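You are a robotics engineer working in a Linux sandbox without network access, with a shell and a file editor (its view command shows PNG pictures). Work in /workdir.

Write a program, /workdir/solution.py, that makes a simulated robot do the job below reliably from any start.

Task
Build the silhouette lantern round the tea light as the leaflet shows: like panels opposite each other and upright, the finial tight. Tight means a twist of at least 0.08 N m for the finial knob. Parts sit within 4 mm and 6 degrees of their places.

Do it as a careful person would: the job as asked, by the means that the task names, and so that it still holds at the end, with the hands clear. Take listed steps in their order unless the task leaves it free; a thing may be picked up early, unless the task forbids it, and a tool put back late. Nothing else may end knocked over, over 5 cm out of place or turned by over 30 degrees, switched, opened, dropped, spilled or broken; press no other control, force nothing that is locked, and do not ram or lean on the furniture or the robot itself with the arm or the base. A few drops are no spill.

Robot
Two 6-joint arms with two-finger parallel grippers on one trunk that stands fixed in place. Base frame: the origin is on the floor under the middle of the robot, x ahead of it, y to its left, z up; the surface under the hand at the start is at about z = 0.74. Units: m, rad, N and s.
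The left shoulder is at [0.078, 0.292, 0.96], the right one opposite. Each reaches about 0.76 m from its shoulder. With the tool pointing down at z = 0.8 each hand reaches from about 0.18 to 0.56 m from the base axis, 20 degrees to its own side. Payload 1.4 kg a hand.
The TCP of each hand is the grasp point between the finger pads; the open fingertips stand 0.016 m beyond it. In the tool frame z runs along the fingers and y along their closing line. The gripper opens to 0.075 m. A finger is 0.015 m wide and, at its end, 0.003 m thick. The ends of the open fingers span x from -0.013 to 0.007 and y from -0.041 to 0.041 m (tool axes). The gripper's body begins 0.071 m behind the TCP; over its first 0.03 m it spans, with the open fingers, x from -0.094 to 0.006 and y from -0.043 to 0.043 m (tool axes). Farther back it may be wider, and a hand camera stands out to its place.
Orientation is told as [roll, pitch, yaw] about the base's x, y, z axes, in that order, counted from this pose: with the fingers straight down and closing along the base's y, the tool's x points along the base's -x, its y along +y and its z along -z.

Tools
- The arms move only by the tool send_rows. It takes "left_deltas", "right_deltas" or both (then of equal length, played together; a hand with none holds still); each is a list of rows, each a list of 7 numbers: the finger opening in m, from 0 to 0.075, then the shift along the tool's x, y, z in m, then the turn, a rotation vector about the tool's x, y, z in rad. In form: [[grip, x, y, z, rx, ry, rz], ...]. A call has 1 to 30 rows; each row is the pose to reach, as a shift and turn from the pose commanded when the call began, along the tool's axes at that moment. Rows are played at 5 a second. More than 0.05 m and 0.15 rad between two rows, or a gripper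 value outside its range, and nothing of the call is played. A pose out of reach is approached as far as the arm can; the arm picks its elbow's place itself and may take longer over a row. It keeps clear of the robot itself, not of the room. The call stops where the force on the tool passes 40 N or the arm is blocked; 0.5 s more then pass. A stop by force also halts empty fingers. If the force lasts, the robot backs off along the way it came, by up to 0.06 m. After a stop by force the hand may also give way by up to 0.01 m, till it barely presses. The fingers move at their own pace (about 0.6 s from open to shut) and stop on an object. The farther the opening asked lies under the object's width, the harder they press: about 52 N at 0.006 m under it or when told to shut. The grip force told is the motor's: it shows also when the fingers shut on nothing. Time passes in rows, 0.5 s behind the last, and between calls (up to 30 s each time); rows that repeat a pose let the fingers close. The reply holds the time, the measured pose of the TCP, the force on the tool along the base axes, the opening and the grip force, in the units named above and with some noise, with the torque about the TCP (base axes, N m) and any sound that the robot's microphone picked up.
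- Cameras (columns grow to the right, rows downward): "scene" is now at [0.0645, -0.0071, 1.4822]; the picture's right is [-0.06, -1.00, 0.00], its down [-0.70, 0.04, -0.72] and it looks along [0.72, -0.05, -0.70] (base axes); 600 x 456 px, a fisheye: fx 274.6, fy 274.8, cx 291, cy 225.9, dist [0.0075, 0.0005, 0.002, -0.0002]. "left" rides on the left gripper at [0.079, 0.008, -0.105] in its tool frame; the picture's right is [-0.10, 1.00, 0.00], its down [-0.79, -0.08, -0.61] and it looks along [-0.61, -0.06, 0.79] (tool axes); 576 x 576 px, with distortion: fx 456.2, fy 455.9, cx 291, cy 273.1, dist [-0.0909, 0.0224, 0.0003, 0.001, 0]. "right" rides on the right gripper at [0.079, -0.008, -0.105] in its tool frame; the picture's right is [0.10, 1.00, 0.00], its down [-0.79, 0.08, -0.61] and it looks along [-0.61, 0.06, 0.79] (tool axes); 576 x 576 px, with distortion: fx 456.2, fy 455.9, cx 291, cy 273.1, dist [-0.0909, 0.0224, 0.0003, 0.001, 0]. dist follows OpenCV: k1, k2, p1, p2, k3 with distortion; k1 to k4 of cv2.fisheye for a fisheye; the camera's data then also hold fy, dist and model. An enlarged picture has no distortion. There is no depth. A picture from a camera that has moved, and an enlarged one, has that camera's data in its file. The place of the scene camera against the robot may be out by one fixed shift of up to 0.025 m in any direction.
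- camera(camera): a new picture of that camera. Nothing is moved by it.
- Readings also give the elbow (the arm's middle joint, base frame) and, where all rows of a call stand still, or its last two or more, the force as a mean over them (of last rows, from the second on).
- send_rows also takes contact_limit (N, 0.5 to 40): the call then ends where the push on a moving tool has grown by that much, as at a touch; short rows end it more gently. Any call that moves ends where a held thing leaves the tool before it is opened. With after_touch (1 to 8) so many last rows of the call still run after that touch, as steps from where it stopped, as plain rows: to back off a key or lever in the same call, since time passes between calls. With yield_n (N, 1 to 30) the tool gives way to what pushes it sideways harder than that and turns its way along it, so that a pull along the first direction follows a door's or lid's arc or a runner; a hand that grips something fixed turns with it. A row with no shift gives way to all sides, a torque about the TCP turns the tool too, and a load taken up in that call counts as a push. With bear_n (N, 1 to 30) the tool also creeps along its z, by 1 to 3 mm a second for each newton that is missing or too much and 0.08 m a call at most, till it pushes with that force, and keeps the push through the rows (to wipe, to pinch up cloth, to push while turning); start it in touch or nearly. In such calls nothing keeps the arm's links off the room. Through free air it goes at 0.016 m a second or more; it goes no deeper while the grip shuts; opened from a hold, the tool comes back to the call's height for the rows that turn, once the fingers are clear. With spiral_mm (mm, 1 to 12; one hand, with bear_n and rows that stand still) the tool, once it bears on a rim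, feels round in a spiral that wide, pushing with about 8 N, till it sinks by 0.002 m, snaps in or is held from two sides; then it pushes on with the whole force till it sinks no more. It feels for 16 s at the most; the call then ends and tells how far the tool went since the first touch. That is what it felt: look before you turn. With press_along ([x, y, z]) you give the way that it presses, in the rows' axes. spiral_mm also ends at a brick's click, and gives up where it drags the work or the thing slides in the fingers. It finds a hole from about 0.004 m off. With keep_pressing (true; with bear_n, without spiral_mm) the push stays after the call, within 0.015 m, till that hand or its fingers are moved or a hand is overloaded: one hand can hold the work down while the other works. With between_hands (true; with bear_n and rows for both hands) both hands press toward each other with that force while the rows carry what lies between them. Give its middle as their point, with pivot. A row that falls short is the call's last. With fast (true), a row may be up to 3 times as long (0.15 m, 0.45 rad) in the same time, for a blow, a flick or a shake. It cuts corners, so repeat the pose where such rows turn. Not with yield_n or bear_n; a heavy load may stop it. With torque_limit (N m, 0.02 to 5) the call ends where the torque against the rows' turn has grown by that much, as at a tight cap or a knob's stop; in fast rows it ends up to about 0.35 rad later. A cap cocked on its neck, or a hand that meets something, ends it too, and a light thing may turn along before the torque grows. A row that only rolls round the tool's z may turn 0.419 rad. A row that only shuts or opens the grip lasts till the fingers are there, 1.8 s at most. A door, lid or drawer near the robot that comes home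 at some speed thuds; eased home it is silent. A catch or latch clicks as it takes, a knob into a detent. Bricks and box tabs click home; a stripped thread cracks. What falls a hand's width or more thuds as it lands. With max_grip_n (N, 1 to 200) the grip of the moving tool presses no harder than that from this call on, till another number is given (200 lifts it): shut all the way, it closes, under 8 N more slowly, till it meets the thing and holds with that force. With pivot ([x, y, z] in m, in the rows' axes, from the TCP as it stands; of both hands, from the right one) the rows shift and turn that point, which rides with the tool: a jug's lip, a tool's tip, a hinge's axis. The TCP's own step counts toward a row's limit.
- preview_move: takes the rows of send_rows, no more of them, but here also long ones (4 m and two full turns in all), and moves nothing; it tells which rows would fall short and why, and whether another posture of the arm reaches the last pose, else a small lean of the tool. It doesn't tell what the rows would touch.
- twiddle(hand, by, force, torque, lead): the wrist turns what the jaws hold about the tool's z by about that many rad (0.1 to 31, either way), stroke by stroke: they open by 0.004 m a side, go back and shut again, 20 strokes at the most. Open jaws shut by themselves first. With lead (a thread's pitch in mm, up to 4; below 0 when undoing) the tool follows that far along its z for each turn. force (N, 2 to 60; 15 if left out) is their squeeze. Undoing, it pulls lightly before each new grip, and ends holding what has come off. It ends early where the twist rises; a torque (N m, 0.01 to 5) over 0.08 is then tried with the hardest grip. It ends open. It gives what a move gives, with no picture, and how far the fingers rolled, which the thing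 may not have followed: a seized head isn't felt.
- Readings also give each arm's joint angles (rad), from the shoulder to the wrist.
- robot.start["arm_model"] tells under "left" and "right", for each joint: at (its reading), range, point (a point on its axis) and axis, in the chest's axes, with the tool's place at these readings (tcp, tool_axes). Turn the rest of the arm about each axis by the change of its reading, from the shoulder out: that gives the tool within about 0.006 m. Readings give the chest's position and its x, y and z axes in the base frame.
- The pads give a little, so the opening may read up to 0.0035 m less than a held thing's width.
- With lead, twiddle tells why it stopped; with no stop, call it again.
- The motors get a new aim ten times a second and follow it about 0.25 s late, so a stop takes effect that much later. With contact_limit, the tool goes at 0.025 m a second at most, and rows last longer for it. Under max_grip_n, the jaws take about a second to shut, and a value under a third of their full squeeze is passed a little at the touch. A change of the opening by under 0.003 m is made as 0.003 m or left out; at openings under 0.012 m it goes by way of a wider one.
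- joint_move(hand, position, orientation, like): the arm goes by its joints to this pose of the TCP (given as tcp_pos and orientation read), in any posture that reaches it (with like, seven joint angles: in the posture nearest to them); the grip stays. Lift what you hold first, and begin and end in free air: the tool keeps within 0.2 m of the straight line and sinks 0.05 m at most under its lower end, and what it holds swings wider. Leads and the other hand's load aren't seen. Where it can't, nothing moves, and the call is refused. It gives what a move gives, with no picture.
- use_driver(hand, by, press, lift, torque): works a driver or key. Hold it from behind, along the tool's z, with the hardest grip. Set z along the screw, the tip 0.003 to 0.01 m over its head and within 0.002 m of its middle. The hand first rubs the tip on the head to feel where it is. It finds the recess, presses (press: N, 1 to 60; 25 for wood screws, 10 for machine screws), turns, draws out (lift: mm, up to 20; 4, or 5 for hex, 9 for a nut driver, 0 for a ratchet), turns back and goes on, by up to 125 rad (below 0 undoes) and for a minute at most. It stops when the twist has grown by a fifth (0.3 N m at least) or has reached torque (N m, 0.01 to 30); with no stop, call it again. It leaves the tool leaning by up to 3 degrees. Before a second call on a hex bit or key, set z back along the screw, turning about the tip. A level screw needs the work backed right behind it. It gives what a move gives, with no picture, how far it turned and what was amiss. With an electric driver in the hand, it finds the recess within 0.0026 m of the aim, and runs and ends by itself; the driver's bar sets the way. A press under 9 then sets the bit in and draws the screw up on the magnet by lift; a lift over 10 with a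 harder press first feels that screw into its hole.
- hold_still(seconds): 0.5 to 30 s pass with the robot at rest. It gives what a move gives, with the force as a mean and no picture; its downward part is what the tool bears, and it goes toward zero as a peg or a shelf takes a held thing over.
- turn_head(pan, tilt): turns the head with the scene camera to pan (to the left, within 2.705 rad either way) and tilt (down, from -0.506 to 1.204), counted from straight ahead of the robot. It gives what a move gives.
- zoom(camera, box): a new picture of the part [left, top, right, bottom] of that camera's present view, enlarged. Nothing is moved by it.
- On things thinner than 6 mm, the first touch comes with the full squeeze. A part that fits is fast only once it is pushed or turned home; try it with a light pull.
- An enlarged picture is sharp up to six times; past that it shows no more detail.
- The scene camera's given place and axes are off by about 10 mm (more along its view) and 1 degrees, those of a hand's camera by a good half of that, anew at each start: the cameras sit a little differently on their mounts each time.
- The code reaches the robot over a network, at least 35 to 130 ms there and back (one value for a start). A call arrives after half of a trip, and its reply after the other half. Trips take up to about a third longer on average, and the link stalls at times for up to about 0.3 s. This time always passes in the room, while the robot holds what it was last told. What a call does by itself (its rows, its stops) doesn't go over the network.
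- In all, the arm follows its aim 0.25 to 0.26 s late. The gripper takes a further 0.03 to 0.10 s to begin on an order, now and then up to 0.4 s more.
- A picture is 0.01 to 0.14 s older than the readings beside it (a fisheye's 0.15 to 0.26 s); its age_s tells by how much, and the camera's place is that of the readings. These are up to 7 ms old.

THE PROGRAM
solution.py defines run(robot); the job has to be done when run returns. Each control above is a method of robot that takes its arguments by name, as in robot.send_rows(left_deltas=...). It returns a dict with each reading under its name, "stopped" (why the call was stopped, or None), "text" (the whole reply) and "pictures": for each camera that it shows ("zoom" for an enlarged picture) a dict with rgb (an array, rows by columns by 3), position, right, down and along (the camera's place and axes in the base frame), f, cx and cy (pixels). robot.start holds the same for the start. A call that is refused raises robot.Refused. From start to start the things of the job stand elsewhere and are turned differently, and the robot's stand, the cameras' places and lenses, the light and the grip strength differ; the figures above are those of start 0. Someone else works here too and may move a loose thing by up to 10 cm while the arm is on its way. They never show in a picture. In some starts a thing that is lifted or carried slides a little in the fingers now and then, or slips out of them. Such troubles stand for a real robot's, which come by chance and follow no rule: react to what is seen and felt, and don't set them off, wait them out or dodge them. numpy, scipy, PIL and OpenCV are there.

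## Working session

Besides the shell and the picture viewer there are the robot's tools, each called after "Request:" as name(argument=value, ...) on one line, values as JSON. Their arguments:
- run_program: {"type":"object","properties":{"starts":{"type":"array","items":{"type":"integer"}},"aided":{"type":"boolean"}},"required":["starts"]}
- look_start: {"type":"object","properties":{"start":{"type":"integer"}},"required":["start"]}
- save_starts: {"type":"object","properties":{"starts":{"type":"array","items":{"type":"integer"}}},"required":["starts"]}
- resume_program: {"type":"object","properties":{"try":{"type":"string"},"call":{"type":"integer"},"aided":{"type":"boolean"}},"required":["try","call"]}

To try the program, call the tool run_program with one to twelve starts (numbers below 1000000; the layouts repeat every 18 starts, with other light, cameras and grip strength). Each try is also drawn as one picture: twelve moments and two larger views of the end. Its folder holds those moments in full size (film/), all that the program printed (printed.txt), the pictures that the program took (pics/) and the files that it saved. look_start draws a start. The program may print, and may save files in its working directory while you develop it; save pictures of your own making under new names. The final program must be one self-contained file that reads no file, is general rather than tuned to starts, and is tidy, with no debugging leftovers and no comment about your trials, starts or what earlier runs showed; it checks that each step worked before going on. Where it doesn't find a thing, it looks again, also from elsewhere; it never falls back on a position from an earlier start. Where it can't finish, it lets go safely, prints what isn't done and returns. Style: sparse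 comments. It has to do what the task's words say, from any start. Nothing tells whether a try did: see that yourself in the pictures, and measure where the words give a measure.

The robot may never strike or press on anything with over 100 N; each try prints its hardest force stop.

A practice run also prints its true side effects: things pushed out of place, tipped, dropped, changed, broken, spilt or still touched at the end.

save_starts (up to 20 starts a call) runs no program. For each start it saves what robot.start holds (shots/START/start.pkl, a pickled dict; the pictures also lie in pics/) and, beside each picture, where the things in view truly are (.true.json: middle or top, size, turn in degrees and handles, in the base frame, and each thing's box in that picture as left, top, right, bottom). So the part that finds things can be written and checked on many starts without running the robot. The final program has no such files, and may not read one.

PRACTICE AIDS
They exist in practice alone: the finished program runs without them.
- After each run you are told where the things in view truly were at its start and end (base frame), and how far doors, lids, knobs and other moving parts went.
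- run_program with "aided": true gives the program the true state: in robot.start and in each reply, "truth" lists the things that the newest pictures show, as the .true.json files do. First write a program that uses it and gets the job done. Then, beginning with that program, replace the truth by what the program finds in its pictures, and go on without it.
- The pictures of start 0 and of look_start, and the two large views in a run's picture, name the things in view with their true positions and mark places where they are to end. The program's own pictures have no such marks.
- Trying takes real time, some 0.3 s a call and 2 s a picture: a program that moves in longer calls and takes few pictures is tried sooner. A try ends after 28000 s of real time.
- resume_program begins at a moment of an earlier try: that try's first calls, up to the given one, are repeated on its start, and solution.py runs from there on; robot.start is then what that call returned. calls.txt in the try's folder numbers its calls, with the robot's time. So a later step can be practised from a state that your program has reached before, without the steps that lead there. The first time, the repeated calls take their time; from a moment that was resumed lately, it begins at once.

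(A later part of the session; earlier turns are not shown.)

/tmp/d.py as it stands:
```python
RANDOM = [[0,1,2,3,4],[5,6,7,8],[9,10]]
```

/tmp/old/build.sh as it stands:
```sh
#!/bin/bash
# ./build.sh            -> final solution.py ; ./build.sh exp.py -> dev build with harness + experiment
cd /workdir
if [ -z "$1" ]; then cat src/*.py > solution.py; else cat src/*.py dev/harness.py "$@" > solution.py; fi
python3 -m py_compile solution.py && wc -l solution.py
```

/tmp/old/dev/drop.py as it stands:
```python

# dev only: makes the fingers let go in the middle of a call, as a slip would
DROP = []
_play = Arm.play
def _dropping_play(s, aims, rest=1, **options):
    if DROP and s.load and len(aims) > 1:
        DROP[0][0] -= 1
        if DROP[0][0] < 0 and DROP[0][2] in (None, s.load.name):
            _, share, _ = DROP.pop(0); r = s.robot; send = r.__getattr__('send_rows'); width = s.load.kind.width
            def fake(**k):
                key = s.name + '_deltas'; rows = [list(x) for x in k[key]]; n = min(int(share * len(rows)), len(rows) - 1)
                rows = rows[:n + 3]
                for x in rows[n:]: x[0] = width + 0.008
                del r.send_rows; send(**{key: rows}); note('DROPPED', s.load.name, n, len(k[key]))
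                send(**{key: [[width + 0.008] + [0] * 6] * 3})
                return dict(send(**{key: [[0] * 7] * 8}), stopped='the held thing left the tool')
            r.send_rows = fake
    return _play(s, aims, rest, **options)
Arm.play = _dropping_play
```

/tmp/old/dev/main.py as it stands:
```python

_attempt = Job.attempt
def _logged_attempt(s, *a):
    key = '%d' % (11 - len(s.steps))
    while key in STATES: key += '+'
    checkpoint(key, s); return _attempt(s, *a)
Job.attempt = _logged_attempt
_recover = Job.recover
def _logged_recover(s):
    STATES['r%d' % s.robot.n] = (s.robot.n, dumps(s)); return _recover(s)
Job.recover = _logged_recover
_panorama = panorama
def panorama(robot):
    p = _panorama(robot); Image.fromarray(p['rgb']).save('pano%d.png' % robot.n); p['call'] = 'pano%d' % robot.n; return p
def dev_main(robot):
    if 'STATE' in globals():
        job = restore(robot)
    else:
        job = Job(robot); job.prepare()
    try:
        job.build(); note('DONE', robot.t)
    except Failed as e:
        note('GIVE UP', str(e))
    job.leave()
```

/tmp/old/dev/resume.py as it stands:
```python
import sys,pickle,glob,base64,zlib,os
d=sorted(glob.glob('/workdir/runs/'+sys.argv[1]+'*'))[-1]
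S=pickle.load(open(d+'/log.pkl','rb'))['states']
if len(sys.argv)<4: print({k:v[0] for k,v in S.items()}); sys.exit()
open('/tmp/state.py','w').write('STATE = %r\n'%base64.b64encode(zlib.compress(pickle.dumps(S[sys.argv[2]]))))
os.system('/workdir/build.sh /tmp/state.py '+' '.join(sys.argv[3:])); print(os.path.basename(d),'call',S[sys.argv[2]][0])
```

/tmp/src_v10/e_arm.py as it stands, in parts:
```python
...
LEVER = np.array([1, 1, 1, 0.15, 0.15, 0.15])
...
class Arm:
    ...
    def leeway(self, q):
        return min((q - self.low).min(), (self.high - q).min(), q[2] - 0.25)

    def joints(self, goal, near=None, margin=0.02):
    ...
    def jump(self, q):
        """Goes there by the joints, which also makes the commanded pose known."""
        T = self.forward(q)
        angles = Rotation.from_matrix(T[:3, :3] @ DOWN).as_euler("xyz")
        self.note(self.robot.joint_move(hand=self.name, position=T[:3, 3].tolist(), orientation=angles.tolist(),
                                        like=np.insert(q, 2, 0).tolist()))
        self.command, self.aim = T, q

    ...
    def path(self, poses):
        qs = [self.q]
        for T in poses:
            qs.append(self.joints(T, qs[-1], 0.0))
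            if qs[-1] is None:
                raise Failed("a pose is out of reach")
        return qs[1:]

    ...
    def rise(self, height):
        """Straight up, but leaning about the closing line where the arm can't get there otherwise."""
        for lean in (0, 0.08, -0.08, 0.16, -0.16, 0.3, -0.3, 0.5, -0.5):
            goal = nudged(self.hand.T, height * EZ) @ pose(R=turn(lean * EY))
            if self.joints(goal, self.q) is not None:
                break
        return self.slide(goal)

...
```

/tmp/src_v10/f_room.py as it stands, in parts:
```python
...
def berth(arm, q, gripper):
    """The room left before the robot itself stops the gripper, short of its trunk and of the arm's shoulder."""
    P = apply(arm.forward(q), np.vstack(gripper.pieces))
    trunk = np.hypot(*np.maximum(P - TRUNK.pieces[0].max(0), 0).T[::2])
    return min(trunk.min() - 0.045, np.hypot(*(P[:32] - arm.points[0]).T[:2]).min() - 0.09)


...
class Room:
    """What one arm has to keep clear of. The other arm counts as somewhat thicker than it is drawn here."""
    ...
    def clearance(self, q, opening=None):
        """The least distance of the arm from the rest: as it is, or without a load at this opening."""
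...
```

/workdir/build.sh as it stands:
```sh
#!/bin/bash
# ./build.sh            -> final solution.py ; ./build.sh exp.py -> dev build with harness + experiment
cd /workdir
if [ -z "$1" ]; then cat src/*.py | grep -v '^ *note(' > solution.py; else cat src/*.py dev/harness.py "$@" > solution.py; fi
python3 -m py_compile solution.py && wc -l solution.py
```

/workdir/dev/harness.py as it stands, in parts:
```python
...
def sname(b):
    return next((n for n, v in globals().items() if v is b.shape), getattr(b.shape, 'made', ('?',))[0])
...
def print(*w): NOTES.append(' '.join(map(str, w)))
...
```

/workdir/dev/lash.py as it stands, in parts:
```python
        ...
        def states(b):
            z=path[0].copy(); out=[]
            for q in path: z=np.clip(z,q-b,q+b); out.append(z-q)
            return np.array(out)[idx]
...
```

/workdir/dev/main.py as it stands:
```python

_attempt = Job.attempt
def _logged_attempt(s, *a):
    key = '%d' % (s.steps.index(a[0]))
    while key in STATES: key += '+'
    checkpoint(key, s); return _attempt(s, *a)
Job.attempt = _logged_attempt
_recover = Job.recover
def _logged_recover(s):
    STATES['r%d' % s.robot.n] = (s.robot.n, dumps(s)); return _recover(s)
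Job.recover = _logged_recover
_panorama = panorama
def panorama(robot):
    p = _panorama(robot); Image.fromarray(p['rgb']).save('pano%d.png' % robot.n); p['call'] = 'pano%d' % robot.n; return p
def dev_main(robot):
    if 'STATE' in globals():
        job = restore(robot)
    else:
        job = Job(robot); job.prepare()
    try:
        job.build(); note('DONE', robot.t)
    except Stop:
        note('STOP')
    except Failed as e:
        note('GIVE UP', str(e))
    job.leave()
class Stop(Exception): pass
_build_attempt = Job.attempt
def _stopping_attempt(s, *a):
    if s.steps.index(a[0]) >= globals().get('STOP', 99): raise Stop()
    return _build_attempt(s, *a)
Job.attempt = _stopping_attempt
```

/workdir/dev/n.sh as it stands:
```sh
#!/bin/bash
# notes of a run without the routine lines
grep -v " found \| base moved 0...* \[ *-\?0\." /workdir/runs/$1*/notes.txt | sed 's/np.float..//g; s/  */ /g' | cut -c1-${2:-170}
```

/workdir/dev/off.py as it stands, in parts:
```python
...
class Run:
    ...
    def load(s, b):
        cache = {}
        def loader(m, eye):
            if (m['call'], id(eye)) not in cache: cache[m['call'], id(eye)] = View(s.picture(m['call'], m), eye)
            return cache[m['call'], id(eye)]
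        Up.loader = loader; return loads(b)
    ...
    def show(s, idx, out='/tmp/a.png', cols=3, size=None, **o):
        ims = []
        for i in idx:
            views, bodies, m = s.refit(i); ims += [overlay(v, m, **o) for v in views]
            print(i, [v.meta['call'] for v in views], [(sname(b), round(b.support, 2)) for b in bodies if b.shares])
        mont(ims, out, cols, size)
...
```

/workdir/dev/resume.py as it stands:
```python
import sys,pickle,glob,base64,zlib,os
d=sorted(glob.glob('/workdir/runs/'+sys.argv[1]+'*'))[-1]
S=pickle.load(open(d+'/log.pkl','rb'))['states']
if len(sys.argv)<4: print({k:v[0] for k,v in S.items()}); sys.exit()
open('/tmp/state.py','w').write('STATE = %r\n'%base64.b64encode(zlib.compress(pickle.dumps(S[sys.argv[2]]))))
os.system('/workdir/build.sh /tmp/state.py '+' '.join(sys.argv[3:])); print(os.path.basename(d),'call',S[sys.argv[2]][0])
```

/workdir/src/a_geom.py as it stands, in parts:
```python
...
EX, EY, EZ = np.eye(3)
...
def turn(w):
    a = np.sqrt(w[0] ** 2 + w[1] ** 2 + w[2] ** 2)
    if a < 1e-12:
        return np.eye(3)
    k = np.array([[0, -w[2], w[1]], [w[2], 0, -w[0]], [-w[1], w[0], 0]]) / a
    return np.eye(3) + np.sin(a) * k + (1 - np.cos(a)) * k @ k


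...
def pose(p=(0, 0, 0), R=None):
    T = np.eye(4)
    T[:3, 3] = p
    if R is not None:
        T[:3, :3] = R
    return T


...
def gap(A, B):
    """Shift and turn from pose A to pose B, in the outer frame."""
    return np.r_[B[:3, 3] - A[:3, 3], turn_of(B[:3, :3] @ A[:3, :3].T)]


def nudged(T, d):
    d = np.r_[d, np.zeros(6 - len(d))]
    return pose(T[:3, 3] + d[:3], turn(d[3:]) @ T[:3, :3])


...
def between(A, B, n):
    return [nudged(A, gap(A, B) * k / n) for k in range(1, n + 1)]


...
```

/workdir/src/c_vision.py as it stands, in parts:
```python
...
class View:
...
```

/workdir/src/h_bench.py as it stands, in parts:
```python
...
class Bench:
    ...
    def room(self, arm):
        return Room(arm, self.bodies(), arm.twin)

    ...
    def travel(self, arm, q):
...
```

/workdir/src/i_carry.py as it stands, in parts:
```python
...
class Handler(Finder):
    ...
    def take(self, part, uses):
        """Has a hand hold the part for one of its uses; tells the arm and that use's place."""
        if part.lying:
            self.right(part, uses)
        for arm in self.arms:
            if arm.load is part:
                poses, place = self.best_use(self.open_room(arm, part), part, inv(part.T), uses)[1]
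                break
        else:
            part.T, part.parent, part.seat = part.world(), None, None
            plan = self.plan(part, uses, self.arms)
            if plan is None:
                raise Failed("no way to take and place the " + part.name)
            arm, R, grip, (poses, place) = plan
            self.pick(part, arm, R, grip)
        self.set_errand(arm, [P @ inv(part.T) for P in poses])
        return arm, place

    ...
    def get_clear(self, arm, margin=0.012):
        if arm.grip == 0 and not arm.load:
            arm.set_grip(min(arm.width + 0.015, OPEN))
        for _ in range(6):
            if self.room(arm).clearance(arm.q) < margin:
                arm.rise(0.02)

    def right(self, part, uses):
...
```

```bash
cd /workdir && echo "STOP = 3" > /tmp/d.py && cat dev/fresh.py && python3 dev/resume.py 049_start136 r109 dev/fresh.py /tmp/d.py dev/main.py
```

```text
_restore = restore
def restore(robot):
    job = _restore(robot); a, b = job.arms; a.twin, b.twin = b, a
    for s in job.steps: s.failures = 0
    job.recover(); return job
2728 solution.py
049_start136 call 109
```

Request:
resume_program(try="049_start136", call=109)

```text
start 136: the program ran to its end; ended at 803 s after 236 calls; force stops 0; side effects: none; picture: runs/050_start136/film.png
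truly, at the start (base frame, m): battery tea light middle [0.339, 0.11, 0.766], turned -162.0 degrees; corner post middle [0.527, 0.198, 0.803], turned -90.0 degrees; corner post middle [0.527, 0.153, 0.803], turned -90.0 degrees; corner post middle [0.527, 0.108, 0.803], turned -90.0 degrees; corner post middle [0.527, 0.063, 0.803], turned -90.0 degrees; fir tree panel middle [0.555, -0.22, 0.792], turned -90.0 degrees; butterfly panel middle [0.555, -0.32, 0.792], turned -90.0 degrees; fir tree panel middle [0.465, -0.32, 0.792], turned -90.0 degrees; butterfly panel middle [0.465, -0.22, 0.792], turned -90.0 degrees; lantern roof middle [0.392, -0.297, 0.776], turned 95.0 degrees; finial knob middle [0.58, 0.245, 0.764], turned -133.0 degrees; pendant box middle [0.472, -0.76, 0.749], turned -86.0 degrees
truly, at the end (base frame, m): battery tea light middle [0.471, -0.07, 0.792], turned -178.0 degrees; corner post middle [0.508, -0.105, 0.809], turned 179.0 degrees; corner post middle [0.508, -0.033, 0.809], turned -89.0 degrees; corner post middle [0.527, 0.108, 0.803], turned -90.0 degrees; corner post middle [0.527, 0.063, 0.803], turned -90.0 degrees; fir tree panel middle [0.554, -0.22, 0.792], turned -90.0 degrees; butterfly panel middle [0.554, -0.32, 0.792], turned -90.0 degrees; fir tree panel middle [0.464, -0.32, 0.792], turned -90.0 degrees; butterfly panel middle [0.464, -0.22, 0.792], turned -90.0 degrees; lantern roof middle [0.392, -0.297, 0.776], turned 95.0 degrees; finial knob middle [0.58, 0.245, 0.764], turned -133.0 degrees
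 342 f86 STOP
```

```bash
cd /workdir && dev/n.sh 050_start136 130 | grep "examined\|draw\|spot\|fallen\|TROUBLE\|take\|meet\|confirm" | head -40
```

```text
 144 f6 examined post [(0.47), (0.91)] [116.8 278.8 -21.3] 0.002
 150 f12 examined post [(0.1), (0.0)] [ 56.9 222.3 -2.2] -0.17
 158 f16 examined post [(0.04), 0] [-36.9 51.7 -14. ] 0.3
 164 f21 examined post [(0.0), (0.23)] [-58.5 155. 74.7] -0.16
 175 f22 spot post 0.74 [ 1.5 6.5 -4.6 -23.8 0.9 -81.9]
 179 f22 take left 0.0 [ 5.7 -3. 13. 11.2 8.3 -2.3] 0.0298
 181 f22 TROUBLE the fingers don't get hold of the post
 202 f28 examined post [(0.91), (0.9)] [ 60.4 223.4 -26.5] 1.0
 221 f34 examined post [(0.45), (0.85)] [ 97.7 172.2 -23.1] 0.0043
 224 f35 spot post 0.7 [ 1. 1.8 7.3 13.7 0.2 1. ]
 229 f35 take left 0.0 [0.2 0.5 1.8 1.8 1.2 3.2] 0.0112
 231 f36 spot post 0.83 [ -0.5 -4.6 -6.9 286. 0.1 -14.8]
 231 f36 meeting 1.83 [[ 0.02 -0.99 -0.15]
 234 f38 spot post 0.17 [ -0.3 -8.1 -8.4 -311.5 -0.7 -0.3]
 237 f40 TROUBLE the post isn't seen in the other hand
 255 f42 spot post 0.57 [ 0.3 0.2 -3. -155.6 2.6 -4. ]
 255 f42 meeting 2.36 [[ 0.03 -0.96 -0.28]
 259 f43 spot post 0.95 [ 0.1 -0.2 -0. -111.5 -4. -3.9]
 262 f44 meet 0.82 [ 2. 1.2 6.4 -7.6 4.1 -11.6]
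 264 f45 meet 0.8 [ 0.3 -0.8 -0.1 1.4 -1.8 0.5]
 267 f45 take right -0.0 [ 0.8 0.4 -0.5 -0.8 4.9 -4.2] 0.0115
 298 f62 confirm post 0.93 [-0.3 0.3 0.2 1.2 2.9 0. ]
 301 f63 spot post 0.91 [-1.7 -1.4 -1. 1.1 -3. -0.6]
 307 f63 take left 30.0 [ 0.7 -0.3 0.3 1.2 0.2 -0.9] 0.0115
 342 f86 confirm post 0.89 [-0. -0.2 0.4 2.2 -3.1 0. ]
```

```bash
cd /workdir && printf "RANDOM = [[0],[1,2],[3,4]]\nSTOP = 5\n" > /tmp/d.py && ./build.sh dev/drop.py /tmp/d.py dev/main.py
```

```text
2756 solution.py
```

Request:
run_program(starts=[146,150,151,154,156,160])

```text
start 146: the program ran to its end; ended at 2698 s after 1224 calls; force stops 0; side effects: none; picture: runs/051_start146/film.png
truly, at the start (base frame, m): battery tea light middle [0.358, 0.041, 0.766], turned -167.0 degrees; corner post middle [0.527, 0.298, 0.803], turned -90.0 degrees; corner post middle [0.527, 0.253, 0.803], turned -90.0 degrees; corner post middle [0.527, 0.208, 0.803], turned -90.0 degrees; corner post middle [0.527, 0.163, 0.803], turned -90.0 degrees; fir tree panel middle [0.555, -0.12, 0.792], turned -90.0 degrees; butterfly panel middle [0.555, -0.22, 0.792], turned -90.0 degrees; fir tree panel middle [0.465, -0.22, 0.792], turned -90.0 degrees; butterfly panel middle [0.465, -0.12, 0.792], turned -90.0 degrees; lantern roof middle [0.376, -0.211, 0.776], turned 66.0 degrees; finial knob middle [0.487, 0.244, 0.764], turned -68.0 degrees; pendant box middle [0.472, -0.66, 0.749], turned -86.0 degrees
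truly, at the end (base frame, m): battery tea light middle [0.473, 0.029, 0.792], turned 11.0 degrees; corner post middle [0.509, -0.006, 0.809], turned -90.0 degrees; corner post middle [0.508, 0.066, 0.809], turned -90.0 degrees; corner post middle [0.437, -0.007, 0.809], turned 90.0 degrees; corner post middle [0.436, 0.065, 0.809], turned 0.0 degrees; fir tree panel middle [0.553, -0.12, 0.792], turned -90.0 degrees; butterfly panel middle [0.553, -0.22, 0.792], turned -90.0 degrees; fir tree panel middle [0.463, -0.22, 0.792], turned -90.0 degrees; butterfly panel middle [0.463, -0.12, 0.792], turned -90.0 degrees; lantern roof middle [0.377, -0.211, 0.776], turned 66.0 degrees; finial knob middle [0.489, 0.244, 0.764], turned -68.0 degrees; pendant box middle [0.472, -0.66, 0.749], turned -86.0 degrees
1222 f620 STOP

start 150: the program ran to its end; ended at 392 s after 180 calls; force stops 0; side effects: none; picture: runs/051_start150/film.png
truly, at the start (base frame, m): battery tea light middle [0.369, 0.085, 0.766], turned -98.0 degrees; corner post middle [0.527, 0.298, 0.803], turned -90.0 degrees; corner post middle [0.527, 0.253, 0.803], turned -90.0 degrees; corner post middle [0.527, 0.208, 0.803], turned -90.0 degrees; corner post middle [0.527, 0.163, 0.803], turned -90.0 degrees; fir tree panel middle [0.555, -0.12, 0.792], turned -90.0 degrees; butterfly panel middle [0.555, -0.22, 0.792], turned -90.0 degrees; fir tree panel middle [0.465, -0.22, 0.792], turned -90.0 degrees; butterfly panel middle [0.465, -0.12, 0.792], turned -90.0 degrees; lantern roof middle [0.38, -0.116, 0.776], turned -52.0 degrees; finial knob middle [0.384, 0.289, 0.764], turned 16.0 degrees; pendant box middle [0.472, -0.66, 0.749], turned -86.0 degrees
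truly, at the end (base frame, m): battery tea light middle [0.472, 0.03, 0.792], turned 171.0 degrees; corner post middle [0.508, -0.006, 0.809], turned -180.0 degrees; corner post middle [0.527, 0.253, 0.803], turned -90.0 degrees; corner post middle [0.527, 0.208, 0.803], turned -90.0 degrees; corner post middle [0.527, 0.163, 0.803], turned -90.0 degrees; fir tree panel middle [0.554, -0.12, 0.792], turned -90.0 degrees; butterfly panel middle [0.554, -0.22, 0.792], turned -90.0 degrees; fir tree panel middle [0.464, -0.22, 0.792], turned -90.0 degrees; butterfly panel middle [0.464, -0.12, 0.792], turned -90.0 degrees; lantern roof middle [0.38, -0.116, 0.776], turned -52.0 degrees; finial knob middle [0.384, 0.289, 0.764], turned 16.0 degrees; pendant box middle [0.472, -0.66, 0.749], turned -86.0 degrees; wax tin middle [0.562, -0.66, 0.748], turned -90.0 degrees
The left arm: a pose is out of reach.

start 151: the program ran to its end; ended at 858 s after 385 calls; force stops 0; side effects: none; picture: runs/051_start151/film.png
truly, at the start (base frame, m): battery tea light middle [0.552, 0.125, 0.763], turned 52.0 degrees; corner post middle [0.477, 0.147, 0.803], turned -90.0 degrees; corner post middle [0.477, 0.102, 0.803], turned -90.0 degrees; corner post middle [0.477, 0.057, 0.803], turned -90.0 degrees; corner post middle [0.477, 0.012, 0.803], turned -90.0 degrees; fir tree panel middle [0.505, -0.27, 0.792], turned -90.0 degrees; butterfly panel middle [0.505, -0.37, 0.792], turned -90.0 degrees; fir tree panel middle [0.415, -0.37, 0.792], turned -90.0 degrees; butterfly panel middle [0.415, -0.27, 0.792], turned -90.0 degrees; lantern roof middle [0.329, -0.265, 0.776], turned -5.0 degrees; finial knob middle [0.519, 0.198, 0.764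], turned 64.0 degrees
truly, at the end (base frame, m): battery tea light middle [0.422, -0.12, 0.792], turned 74.0 degrees; corner post middle [0.458, -0.156, 0.809], turned 0.0 degrees; corner post middle [0.458, -0.084, 0.809], turned 0.0 degrees; corner post middle [0.386, -0.156, 0.809], turned -180.0 degrees; corner post middle [0.386, -0.084, 0.809], turned -90.0 degrees; fir tree panel middle [0.503, -0.27, 0.792], turned -90.0 degrees; butterfly panel middle [0.503, -0.37, 0.792], turned -90.0 degrees; fir tree panel middle [0.413, -0.37, 0.792], turned -90.0 degrees; butterfly panel middle [0.413, -0.27, 0.792], turned -90.0 degrees; lantern roof middle [0.329, -0.265, 0.776], turned -5.0 degrees; finial knob middle [0.519, 0.198, 0.764], turned 64.0 degrees; lantern base middle [0.422, -0.12, 0.765], turned -90.0 degrees; green job board middle [0.392, -0.12, 0.756], turned -90.0 degrees
 382 f147 STOP

start 154: the program ran to its end; ended at 891 s after 394 calls; force stops 0; side effects: none; picture: runs/051_start154/film.png
truly, at the start (base frame, m): battery tea light middle [0.339, 0.11, 0.766], turned -162.0 degrees; corner post middle [0.527, 0.197, 0.803], turned -90.0 degrees; corner post middle [0.527, 0.152, 0.803], turned -90.0 degrees; corner post middle [0.527, 0.107, 0.803], turned -90.0 degrees; corner post middle [0.527, 0.062, 0.803], turned -90.0 degrees; fir tree panel middle [0.555, -0.22, 0.792], turned -90.0 degrees; butterfly panel middle [0.555, -0.32, 0.792], turned -90.0 degrees; fir tree panel middle [0.465, -0.32, 0.792], turned -90.0 degrees; butterfly panel middle [0.465, -0.22, 0.792], turned -90.0 degrees; lantern roof middle [0.392, -0.297, 0.776], turned 95.0 degrees; finial knob middle [0.58, 0.245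, 0.764], turned -133.0 degrees; green job board middle [0.442, -0.07, 0.756], turned -90.0 degrees; lantern base middle [0.472, -0.07, 0.765], turned -90.0 degrees; pendant box middle [0.472, -0.76, 0.749], turned -86.0 degrees
truly, at the end (base frame, m): battery tea light middle [0.472, -0.071, 0.792], turned 84.0 degrees; corner post middle [0.508, -0.106, 0.809], turned -90.0 degrees; corner post middle [0.508, -0.034, 0.809], turned 89.0 degrees; corner post middle [0.436, -0.106, 0.809], turned 180.0 degrees; corner post middle [0.436, -0.034, 0.809], turned -90.0 degrees; fir tree panel middle [0.553, -0.22, 0.792], turned -90.0 degrees; butterfly panel middle [0.553, -0.32, 0.792], turned -90.0 degrees; fir tree panel middle [0.463, -0.32, 0.792], turned -90.0 degrees; butterfly panel middle [0.463, -0.22, 0.792], turned -90.0 degrees; lantern roof middle [0.392, -0.297, 0.776], turned 95.0 degrees; finial knob middle [0.58, 0.245, 0.764], turned -133.0 degrees
 392 f157 STOP

start 156: the program ran to its end; ended at 805 s after 396 calls; force stops 0; side effects: none; picture: runs/051_start156/film.png
truly, at the start (base frame, m): battery tea light middle [0.373, -0.018, 0.766], turned 40.0 degrees; corner post middle [0.527, 0.198, 0.803], turned -90.0 degrees; corner post middle [0.527, 0.153, 0.803], turned -90.0 degrees; corner post middle [0.527, 0.108, 0.803], turned -90.0 degrees; corner post middle [0.527, 0.063, 0.803], turned -90.0 degrees; fir tree panel middle [0.555, -0.22, 0.792], turned -90.0 degrees; butterfly panel middle [0.555, -0.32, 0.792], turned -90.0 degrees; fir tree panel middle [0.465, -0.32, 0.792], turned -90.0 degrees; butterfly panel middle [0.465, -0.22, 0.792], turned -90.0 degrees; lantern roof middle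 [0.389, -0.232, 0.776], turned -16.0 degrees; finial knob middle [0.48, 0.051, 0.764], turned -51.0 degrees; pendant box middle [0.472, -0.76, 0.749], turned -86.0 degrees
truly, at the end (base frame, m): battery tea light middle [0.471, -0.07, 0.792], turned -170.0 degrees; corner post middle [0.508, -0.106, 0.809], turned 0.0 degrees; corner post middle [0.508, -0.034, 0.809], turned -90.0 degrees; corner post middle [0.436, -0.106, 0.809], turned -91.0 degrees; corner post middle [0.436, -0.034, 0.809], turned -89.0 degrees; fir tree panel middle [0.553, -0.22, 0.792], turned -90.0 degrees; butterfly panel middle [0.553, -0.32, 0.792], turned -90.0 degrees; fir tree panel middle [0.463, -0.32, 0.792], turned -90.0 degrees; butterfly panel middle [0.463, -0.22, 0.792], turned -90.0 degrees; lantern roof middle [0.389, -0.232, 0.776], turned -16.0 degrees; finial knob middle [0.48, 0.051, 0.764], turned -51.0 degrees
 394 f145 STOP

start 160: the program ran to its end; ended at 895 s after 413 calls; force stops 0; side effects: none; picture: runs/051_start160/film.png
truly, at the start (base frame, m): battery tea light middle [0.355, 0.118, 0.766], turned -174.0 degrees; corner post middle [0.527, 0.248, 0.803], turned -90.0 degrees; corner post middle [0.527, 0.203, 0.803], turned -90.0 degrees; corner post middle [0.527, 0.158, 0.803], turned -90.0 degrees; corner post middle [0.527, 0.113, 0.803], turned -90.0 degrees; fir tree panel middle [0.555, -0.17, 0.792], turned -90.0 degrees; butterfly panel middle [0.555, -0.27, 0.792], turned -90.0 degrees; fir tree panel middle [0.465, -0.27, 0.792], turned -90.0 degrees; butterfly panel middle [0.465, -0.17, 0.792], turned -90.0 degrees; lantern roof middle [0.389, -0.175, 0.776], turned 174.0 degrees; finial knob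 middle [0.394, 0.24, 0.764], turned 71.0 degrees; pendant box middle [0.472, -0.71, 0.749], turned -86.0 degrees; wax tin middle [0.562, -0.71, 0.748], turned -90.0 degrees
truly, at the end (base frame, m): battery tea light middle [0.471, -0.02, 0.792], turned -176.0 degrees; corner post middle [0.508, -0.056, 0.809], turned 180.0 degrees; corner post middle [0.508, 0.016, 0.809], turned 0.0 degrees; corner post middle [0.436, -0.056, 0.809], turned -90.0 degrees; corner post middle [0.436, 0.016, 0.809], turned -90.0 degrees; fir tree panel middle [0.553, -0.17, 0.792], turned -90.0 degrees; butterfly panel middle [0.553, -0.27, 0.792], turned -90.0 degrees; fir tree panel middle [0.463, -0.27, 0.792], turned -90.0 degrees; butterfly panel middle [0.463, -0.17, 0.792], turned -90.0 degrees; lantern roof middle [0.389, -0.175, 0.776], turned 174.0 degrees; finial knob middle [0.394, 0.24, 0.764], turned 71.0 degrees; pendant box middle [0.472, -0.71, 0.749], turned -86.0 degrees
 410 f147 STOP
```

```bash
cd /workdir; dev/n.sh 051_start150 200 | tail -22; cat runs/051_start150/printed.txt | tail -12 | cut -c1-200; grep -h "TROUBLE\|DROPPED" runs/051_start146/notes.txt | cut -c1-80 | awk '{$2="";print}' | tr '\n' ';' | cut -c1-1500
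```

```text
 153 f58 fit_post [-1.1 -0.7 -5.3] [-176.8 -175.5 2.2] 0.9
 157 f61 fit_post [ 0.2 0.1 -19.8] [-1.8 5.4 0.6] 0.89
 162 f64 confirm post 0.92 [ 0.1 -0. 0.3 -1. -2. 0. ]
## checkpoint 2 call 162 t 352.3
 165 f65 spot post 0.91 [-3.3 4.8 0. 11.4 1. 0.2]
 171 f65 take left 10.0 [ 0.2 -2.6 -1.8 8.1 2.1 -6.1] 0.0115
 173 f65 DROPPED post 5 6
 175 f65 TROUBLE the post has slipped out of the fingers
 178 f65 TROUBLE a pose is out of reach
 178 f65 TROUBLE a pose is out of reach
 178 f65 TROUBLE a pose is out of reach
 178 f65 TROUBLE a pose is out of reach
 178 f65 TROUBLE a pose is out of reach
 178 f65 TROUBLE a pose is out of reach
 178 f65 TROUBLE a pose is out of reach
 178 f65 TROUBLE a pose is out of reach
 178 f65 TROUBLE a pose is out of reach
 178 f65 TROUBLE a pose is out of reach
 178 f65 TROUBLE a pose is out of reach
 178 f65 GIVE UP a pose is out of reach
The left arm: a pose is out of reach.
calls 180 cpu 123 fits 65
The left arm: a pose is out of reach.
70  DROPPED tea light 17 21;72  TROUBLE the tea light has slipped out of the fingers;203  DROPPED post 5 9;205  TROUBLE the post has slipped out of the fingers;272  DROPPED post 2 6;274  TROUBLE the post has slipped out of the fingers;323  TROUBLE the post isn't where it was;366  TROUBLE no way to take and place the post;413  TROUBLE the post isn't where it was;577  TROUBLE the post doesn't go into its socket;736  TROUBLE the post doesn't go into its socket;922  TROUBLE the post doesn't go into its socket;1002  TROUBLE the post isn't seen in the hand;1072  TROUBLE the post is to be taken anew;
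```

```bash
cd /workdir && grep -n "def rise" -A22 src/e_arm.py | cut -d- -f2-; grep -n "def path" -A22 src/e_arm.py | cut -d- -f2-; grep -n "def joints" -A16 src/e_arm.py | cut -d- -f2-;  grep -n "def travel" -A34 src/h_bench.py | cut -d- -f2-; tail -9 runs/051_start150/calls.txt | cut -c1-150
```

```text
216:    def rise(self, height):
        """Straight up, but leaning about the closing line where the arm can't get there otherwise."""
        for lean in (0, 0.08, -0.08, 0.16, -0.16, 0.3, -0.3, 0.5, -0.5):
            goal = nudged(self.hand.T, height * EZ) @ pose(R=turn(lean * EY))
            if self.joints(goal, self.q) is not None:
                break
        return self.slide(goal)

    def carry(self, pose_of_load):
        return self.slide(pose_of_load @ inv(self.load.T))

    def push(self, pose_of_load, rows, point, force, start=None):
        """Moves the load to a pose while a point of it pushes with a force."""
        goal = pose_of_load @ inv(self.load.T)
        swing = np.abs(self.path(between(self.hand.T, goal, rows))[-1] - self.q)[1:3].max()
        poses = between(self.hand.T, goal, max(rows, int(swing / 0.023)))
        return self.press(poses, apply(self.load.T, point), force, start)

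    def relax(self):
        self.play([self.motors + self.sag])

    def set_grip(self, opening, **options):
        self.grip = float(opening)
184:    def path(self, poses):
        qs = [self.q]
        for T in poses:
            qs.append(self.joints(T, qs[-1], 0.0))
            if qs[-1] is None:
                raise Failed("a pose is out of reach")
        return qs[1:]

    def slide(self, goal, step=8 * MM):
        n = int(np.abs(gap(self.hand.T, goal) * LEVER).max() / step) + 2
        return self.follow(self.path(between(self.hand.T, goal, n)))

    def press(self, poses, point, force, start=None):
        """Goes through the poses while a point of the hand pushes with a force that grows from start."""
        path = self.path(poses)
        forces = np.linspace(force if start is None else start, force, len(path) + 1)[1:]
        loads = []
        for q, F in zip(path, forces):
            T, J = self.rates(q)
            loads.append(J.T @ np.r_[F, np.cross(T[:3, :3] @ point, F)])
        return self.follow(path, loads)

    def reach(self, goal, tolerance, point=ANY, tries=3):
90:    def joints(self, goal, near=None, margin=0.02):
        if near is None:
            bearing = np.arctan2(*(goal[:3, 3] - self.points[0])[1::-1])
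            yaw = np.arctan2(-goal[0, 1], goal[1, 1])
            near = np.array([-self.side * bearing, 0.8, 1.1, 1.2, 1.57, self.side * wrap(yaw - bearing)])
        e = self.errors
        q = self.inverse(pose(-e[6:9]) @ goal @ inv(twist(e[9:]) @ self.patch), near + e[:6])
        return None if q is None or self.leeway(q - e[:6]) < margin else q - e[:6]

    def learn(self, lasting=True):
        """Takes in the hand's pose as a picture has just shown it."""
        if lasting:
            self.sightings = [s for s in self.sightings if np.abs(s[0] - self.q).max() > 0.06][-19:]
            self.sightings.append((self.q, self.hand.T))
            spread = np.array([50] * 6 + [20] * 3 + [2.5] * 3 + [8] * 3) * MM

            def misses(errors):
35:    def travel(self, arm, q):
        if q is None:
            raise Failed("a pose is out of reach")
        if np.abs(q - arm.q).max() < 0.01:
            return
        if Room(arm, self.things).distance(limbs(arm, q) + placed(arm.hand.shape, arm.tool(q))) < -3 * MM:
            raise Failed("no room for the %s arm" % arm.name)
        room = self.room(arm)
        way = room.route(arm.q, q) or room.route(arm.q, q, 0.012)
        if way is None:
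            raise Failed("no clear way for the %s arm" % arm.name)
        path = np.vstack([room.steps(a, b) for a, b in zip([arm.q] + way, way)])
        keep = sorted({0, *range(1, len(path), 2), *range(max(len(path) - 3, 0), len(path))})
        if np.abs(q - arm.q).max() > 0.4:
            arm.patch = np.eye(4)
        if not arm.follow(list(path[keep])):
            raise Failed("the %s arm was stopped on its way" % arm.name)

    def park(self, arm):
        self.travel(arm, arm.home)

    def go(self, arm, T):
        """Takes the hand to a pose, after the other arm has made way if it has to."""
        q = arm.joints(T)
        if q is not None and (self.beside(arm).clearance(q) < 0.015 or self.room(arm).route(arm.q, q) is None):
            with suppress(Failed):
                self.park(arm.twin)
        self.travel(arm, q)

    def measure(self, views, free, reach, fixed=()):
        """Fits the frames in free, each within its spread, to the edges of those and the fixed bodies."""
        for frame, spread in free.items():
            frame.spread = np.asarray(spread, float) * MM
        shown = [b for b in [*free, *fixed] if b.shape and len(b.shape.edges)]
        fit(views, self.known(), reach, [(v, b) for v in views for b in shown])
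172 370.2 s send_rows
173 372.1 s send_rows
174 373.3 s send_rows
175 375.6 s send_rows
176 376.6 s send_rows
177 378.2 s send_rows
178 380.4 s send_rows
179 386.8 s send_rows
180 391.6 s send_rows
```

```bash
cd /workdir && grep -n "def leeway" -A4 src/e_arm.py | cut -d- -f2-; grep -n "def inverse" -A14 src/e_arm.py | cut -d- -f2-; grep -n "def follow" -A16 src/e_arm.py | cut -d- -f2-; cat > dev/t31.py <<'E'
from dev.off import *
np.set_printoptions(precision=3,suppress=True,linewidth=160)
r=Run('051_start150'); job=r.load(r.states['r178'][1]); arm=job.arms[0]
print(arm.q,arm.leeway(arm.q),arm.hand.T[:3,3],arm.hand.T[:3,2],arm.hand.T[:3,1],'clear',job.room(arm).clearance(arm.q),arm.load,arm.grip)
for lean in (0,.08,-.08,.16,-.16,.3,-.3,.5,-.5):
    goal=nudged(arm.hand.T,.02*EZ)@pose(R=turn(lean*EY)); q=arm.joints(goal,arm.q); ok=None
    if q is not None:
        try: arm.path(between(arm.hand.T,goal,int(np.abs(gap(arm.hand.T,goal)*LEVER).max()/.008)+2)); ok=True
        except Failed: ok=False
    print(lean,q,ok)
for b in job.things:
    d=Room(arm,[b]).clearance(arm.q)
    if d<.02: print(getattr(b,'name',sname(b)),d)
print('trunk',Room(arm,[job.trunk]).clearance(arm.q),'berth',berth(arm,arm.q,arm.hand.shape))
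E
OMP_NUM_THREADS=1 PYTHONPATH=/workdir python3 dev/t31.py
```

```text
87:    def leeway(self, q):
        return min((q - self.low).min(), (self.high - q).min(), q[2] - 0.25)

    def joints(self, goal, near=None, margin=0.02):
        if near is None:
71:    def inverse(self, goal, q):
        for _ in range(25):
            T, J = self.rates(q)
            miss = gap(T, goal)
            if np.abs(miss).max() < 2e-6:
                return q
            q = q + np.clip(np.linalg.solve(J.T @ J + 1e-6 * np.eye(6), J.T @ miss), -0.4, 0.4)
        return None

    def modelled(self, q, errors):
        return pose(errors[6:9]) @ self.forward(q + errors[:6]) @ twist(errors[9:])

    def tool(self, q):
        """Where the tool truly is at these joint readings, as far as the camera has told."""
        return self.modelled(q, self.errors) @ self.patch
167:    def follow(self, path, loads=None):
        """Moves through joint positions, leading each joint by what its friction and its load take."""
        aims, last, way, lead = [], self.q, np.zeros(6), self.drag + self.lash * np.eye(6)[0]
        for k, q in enumerate(path):
            ahead = path[min(k + 3, len(path) - 1)] - last
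            if way[0] * ahead[0] < -0.0012:
                self.bearing = last[0]
            way = np.where(np.abs(ahead) > 0.0012, np.sign(ahead), way)
            aims.append(q + self.sag + way * lead + (0 if loads is None else loads[k] / STIFFNESS))
            last = q
        move, done = last - self.q, self.play(aims)
        blocked = (last - self.q) @ move > 0.5 * move @ move and np.abs(move).max() > 0.018
        if done and loads is None and not blocked:
            miss = np.clip(last - self.q, -0.008, 0.008) * (np.abs(move) > 0.003)
            self.sag, self.drag = self.sag + 0.2 * miss, np.clip(self.drag + 0.12 * miss * way, 0.004, 0.04)
        return done

[-0.024  0.834  0.811  1.498  1.478  1.569] 0.037417680874875625 [0.525 0.264 0.945] [-0.019 -0.116 -0.993] [-1.     0.015  0.018] clear 0.0007319819895324486 None 0.015
0 None None
0.08 None None
-0.08 None None
0.16 None None
-0.16 None None
0.3 None None
-0.3 None None
0.5 None None
-0.5 None None
post 0.0007319819895324486
trunk 0.05 berth 0.3276401491474054
```

```bash
cd /workdir && cat runs/0{3[2-9],4[0-9],5[01]}_*/notes.txt | grep TROUBLE | sed 's/.*TROUBLE //' | sed 's/left\|right/X/;s/tea light\|post\|panel\|roof\|finial/P/' | sort | uniq -c | sort -rn; dev/n.sh 051_start146 140 | awk '$1>413 && $1<500' | grep -v "found\|slid?" | head -32
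```

```text
     85 the P has slipped out of the fingers
     49 no way to take and place the P
     44 the P lay where it couldn't be taken
     26 the P isn't to be seen
     23 the P isn't where it was
     16 a pose is out of reach
      8 the fingers don't get hold of the P
      7 the P is to be taken anew
      6 the P isn't seen in the other hand
      5 the P hasn't come out of its stand
      4 the P isn't seen over the roof
      4 the P isn't seen in the hand
      3 the P doesn't go into its socket
      2 the base isn't where it was
      1 the X arm was stopped on its way
      1 the P doesn't go into the ring
      1 no room for the X arm
 426 f176 base moved [-0.3 -0.3 -0. 0. 0. 1.1]
 437 f176 tumbled post 0.39 [556.3 194.1 770.5] -0.26
 443 f182 examined post [(0.1), (0.77)] [ 55.3 187.6 -22.6] 0.89
 443 f182 ends [(0.045, None), ((0.017994508), None)]
 443 f182 tumbled post 0.36 [556.1 160.4 768.5] -0.28
 449 f188 examined post [(0.23), (0.72)] [ 54.4 136.7 -28.9] 1.0
 455 f192 examined post [(0.64), (0.69)] [ 55.9 132.8 -27.2] 1.0
 455 f192 ends [(0.045, None), ((0.05079358), None)]
 458 f193 spot post 0.78 [ 2.4 -0.2 0.2 0.1 0.9 0.3]
 461 f193 take left 20.0 [-0.9 0.2 -1.5 -4.8 1.9 3.9] 0.0121
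 466 f194 watch 55 0.25 0.91
 471 f203 line up [-0.4 1.3 3.2] [10.8 -8.4 3. ] 0.8
 477 f206 fit_post [9.9 4. 4.4] [-178.9 146.9 5.6] 0.77
 481 f207 watch 60 0.27 0.92
 487 f213 line up [-0.1 1.4 -0.3] [1.6 8.9 3.5] 0.75
 493 f216 fit_post [-3.1 -1.7 3.1] [-183.7 186.6 -3.2] 0.65
 498 f219 fit_post [17.8 1.7 2.3] [-193.7 126.9 9.8] 0.75
```

```bash
cd /workdir && cat > /tmp/s.py <<'E'
from dev.off import *
r=Run('051_start146'); r.show([202,205,215],cols=3,size=None)
E
OMP_NUM_THREADS=1 PYTHONPATH=/workdir python3 /tmp/s.py && python3 -c "
from PIL import Image
im=Image.open('/tmp/a.png'); print(im.size); im.thumbnail((1500,1000)); im.save('/tmp/a.png')"
```

```text
202 [470, 471] [('BASE', np.float64(0.9)), ('POST', np.float64(0.8))]
205 [476, 477] [('BASE', np.float64(0.91)), ('POST', np.float64(0.77))]
215 [492, 493] [('BASE', np.float64(0.89)), ('POST', np.float64(0.65))]
(1728, 1152)
```

View /tmp/a.png

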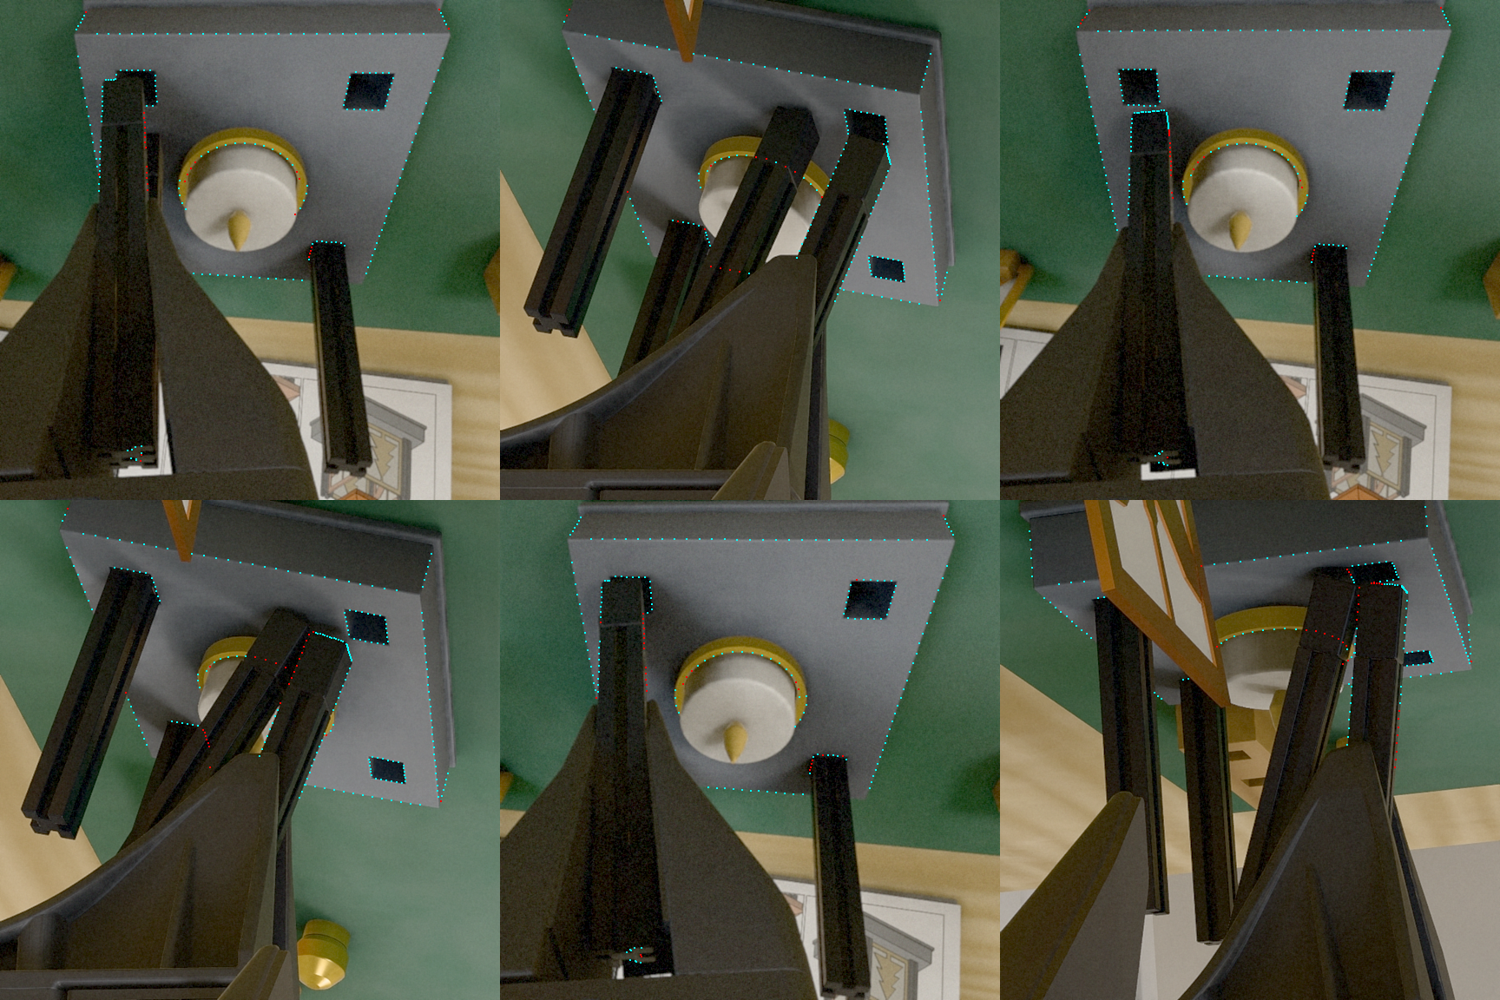

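```bash
cd /workdir && python3 - <<'E'
from dev.ed import *
sub('src/e_arm.py','''        """Straight up, but leaning about the closing line where the arm can't get there otherwise."""
        for lean in (0, 0.08, -0.08, 0.16, -0.16, 0.3, -0.3, 0.5, -0.5):
            goal = nudged(self.hand.T, height * EZ) @ pose(R=turn(lean * EY))
''','''        """Straight up, but leaning where the arm can't get there otherwise: if it can, about the closing line."""
        for axis, lean in product((EY, EX), (0, 0.08, -0.08, 0.16, -0.16, 0.3, -0.3, 0.5, -0.5)):
            goal = nudged(self.hand.T, height * EZ) @ pose(R=turn(lean * axis))
''')
sub('src/i_carry.py','''        for _ in range(6):
            if self.room(arm).clearance(arm.q) < margin:
                arm.rise(0.02)
''','''        with suppress(Failed):
            for _ in range(6):
                if self.room(arm).clearance(arm.q) < margin:
                    arm.rise(0.02)
''')
sub('src/h_survey.py','''        for arm in self.arms:
            self.travel(arm, arm.wide)
            arm.jump(arm.wide)
        return View(''','''        for arm in self.arms:
            try:
                self.travel(arm, arm.wide)
            except Failed:
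                self.travel(arm.twin, arm.twin.wide)
                arm.rise(0.03)
                self.travel(arm, arm.wide)
            arm.jump(arm.wide)
        return View(''')
E
grep -n "def jump" -A14 src/e_arm.py | cut -d- -f2-; grep -n "def play" -A42 src/e_arm.py | cut -d- -f2-; echo "STOP = 5" > /tmp/d.py; python3 dev/resume.py 051_start150 r175 dev/fresh.py /tmp/d.py dev/main.py
```

```text
128:    def jump(self, q):
        """Goes there by the joints, which also makes the commanded pose known."""
        T = self.forward(q)
        angles = Rotation.from_matrix(T[:3, :3] @ DOWN).as_euler("xyz")
        self.note(self.robot.joint_move(hand=self.name, position=T[:3, 3].tolist(), orientation=angles.tolist(),
                                        like=np.insert(q, 2, 0).tolist()))
        self.command, self.aim = T, q

    def play(self, aims, rest=1, **options):
        """Sends joint aims as rows; says whether all were played. A stop sets both arms' commands to where they are."""
        rows, last = [], self.aim
        for aim in aims:
            aim = np.clip(aim, self.low + 0.004, self.high - 0.004)
            step = gap(self.forward(last), self.forward(aim))
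            n = int(max(np.linalg.norm(step[:3]) / 0.04, np.linalg.norm(step[3:]) / 0.13)) + 1
136:    def play(self, aims, rest=1, **options):
        """Sends joint aims as rows; says whether all were played. A stop sets both arms' commands to where they are."""
        rows, last = [], self.aim
        for aim in aims:
            aim = np.clip(aim, self.low + 0.004, self.high - 0.004)
            step = gap(self.forward(last), self.forward(aim))
            n = int(max(np.linalg.norm(step[:3]) / 0.04, np.linalg.norm(step[3:]) / 0.13)) + 1
            rows += list(np.linspace(last, aim, n + 1)[1:])
            last = aim
        rows += [last] * rest
        for k in range(0, len(rows), 30):
            part = rows[k:k + 30]
            deltas = [[self.grip, *twist_of(inv(self.command) @ self.forward(q))] for q in part]
            reply = self.robot.send_rows(**{self.name + "_deltas": deltas}, **options)
            self.note(reply)
            self.command, self.aim = self.forward(part[-1]), part[-1]
            halted = [self, self.twin] if reply["stopped"] else [self] if "out of reach" in reply["text"] else []
            for arm in halted:
                arm.note(reply)
                arm.command, arm.aim = arm.told, arm.motors
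            if self.load and self.width < max(self.girth - 6 * MM, 0.5 * MM):
                raise Failed("the %s has slipped out of the fingers" % self.unload().name)
            if halted:
                return False
        return True

    def unload(self):
        part, self.load, self.errand = self.load, None, []
        part.T, part.parent, part.doubtful = part.world(), None, True
        return part

    def follow(self, path, loads=None):
        """Moves through joint positions, leading each joint by what its friction and its load take."""
        aims, last, way, lead = [], self.q, np.zeros(6), self.drag + self.lash * np.eye(6)[0]
        for k, q in enumerate(path):
            ahead = path[min(k + 3, len(path) - 1)] - last
            if way[0] * ahead[0] < -0.0012:
                self.bearing = last[0]
            way = np.where(np.abs(ahead) > 0.0012, np.sign(ahead), way)
            aims.append(q + self.sag + way * lead + (0 if loads is None else loads[k] / STIFFNESS))
            last = q
        move, done = last - self.q, self.play(aims)
        blocked = (last - self.q) @ move > 0.5 * move @ move and np.abs(move).max() > 0.018
2734 solution.py
051_start150 call 175
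```

Request:
resume_program(try="051_start150", call=175)

```text
start 150: the program ran to its end; ended at 596 s after 126 calls; force stops 0; side effects: none; picture: runs/052_start150/film.png
truly, at the start (base frame, m): battery tea light middle [0.369, 0.085, 0.766], turned -98.0 degrees; corner post middle [0.527, 0.298, 0.803], turned -90.0 degrees; corner post middle [0.527, 0.253, 0.803], turned -90.0 degrees; corner post middle [0.527, 0.208, 0.803], turned -90.0 degrees; corner post middle [0.527, 0.163, 0.803], turned -90.0 degrees; fir tree panel middle [0.555, -0.12, 0.792], turned -90.0 degrees; butterfly panel middle [0.555, -0.22, 0.792], turned -90.0 degrees; fir tree panel middle [0.465, -0.22, 0.792], turned -90.0 degrees; butterfly panel middle [0.465, -0.12, 0.792], turned -90.0 degrees; lantern roof middle [0.38, -0.116, 0.776], turned -52.0 degrees; finial knob middle [0.384, 0.289, 0.764], turned 16.0 degrees; pendant box middle [0.472, -0.66, 0.749], turned -86.0 degrees
truly, at the end (base frame, m): battery tea light middle [0.471, 0.03, 0.792], turned 171.0 degrees; corner post middle [0.507, -0.006, 0.809], turned 180.0 degrees; corner post middle [0.508, 0.066, 0.809], turned 0.0 degrees; corner post middle [0.435, -0.005, 0.809], turned -90.0 degrees; corner post middle [0.436, 0.067, 0.809], turned 90.0 degrees; fir tree panel middle [0.553, -0.12, 0.792], turned -90.0 degrees; butterfly panel middle [0.553, -0.22, 0.792], turned -90.0 degrees; fir tree panel middle [0.463, -0.22, 0.792], turned -90.0 degrees; butterfly panel middle [0.463, -0.12, 0.792], turned -90.0 degrees; lantern roof middle [0.38, -0.116, 0.776], turned -52.0 degrees; finial knob middle [0.384, 0.289, 0.764], turned 16.0 degrees; pendant box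 middle [0.472, -0.66, 0.749], turned -86.0 degrees; wax tin middle [0.562, -0.66, 0.748], turned -90.0 degrees
 298 f60 STOP
```

```bash
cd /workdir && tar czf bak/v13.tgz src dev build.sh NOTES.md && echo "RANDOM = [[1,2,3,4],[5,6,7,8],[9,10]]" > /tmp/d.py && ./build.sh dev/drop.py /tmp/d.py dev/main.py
```

```text
2761 solution.py
```

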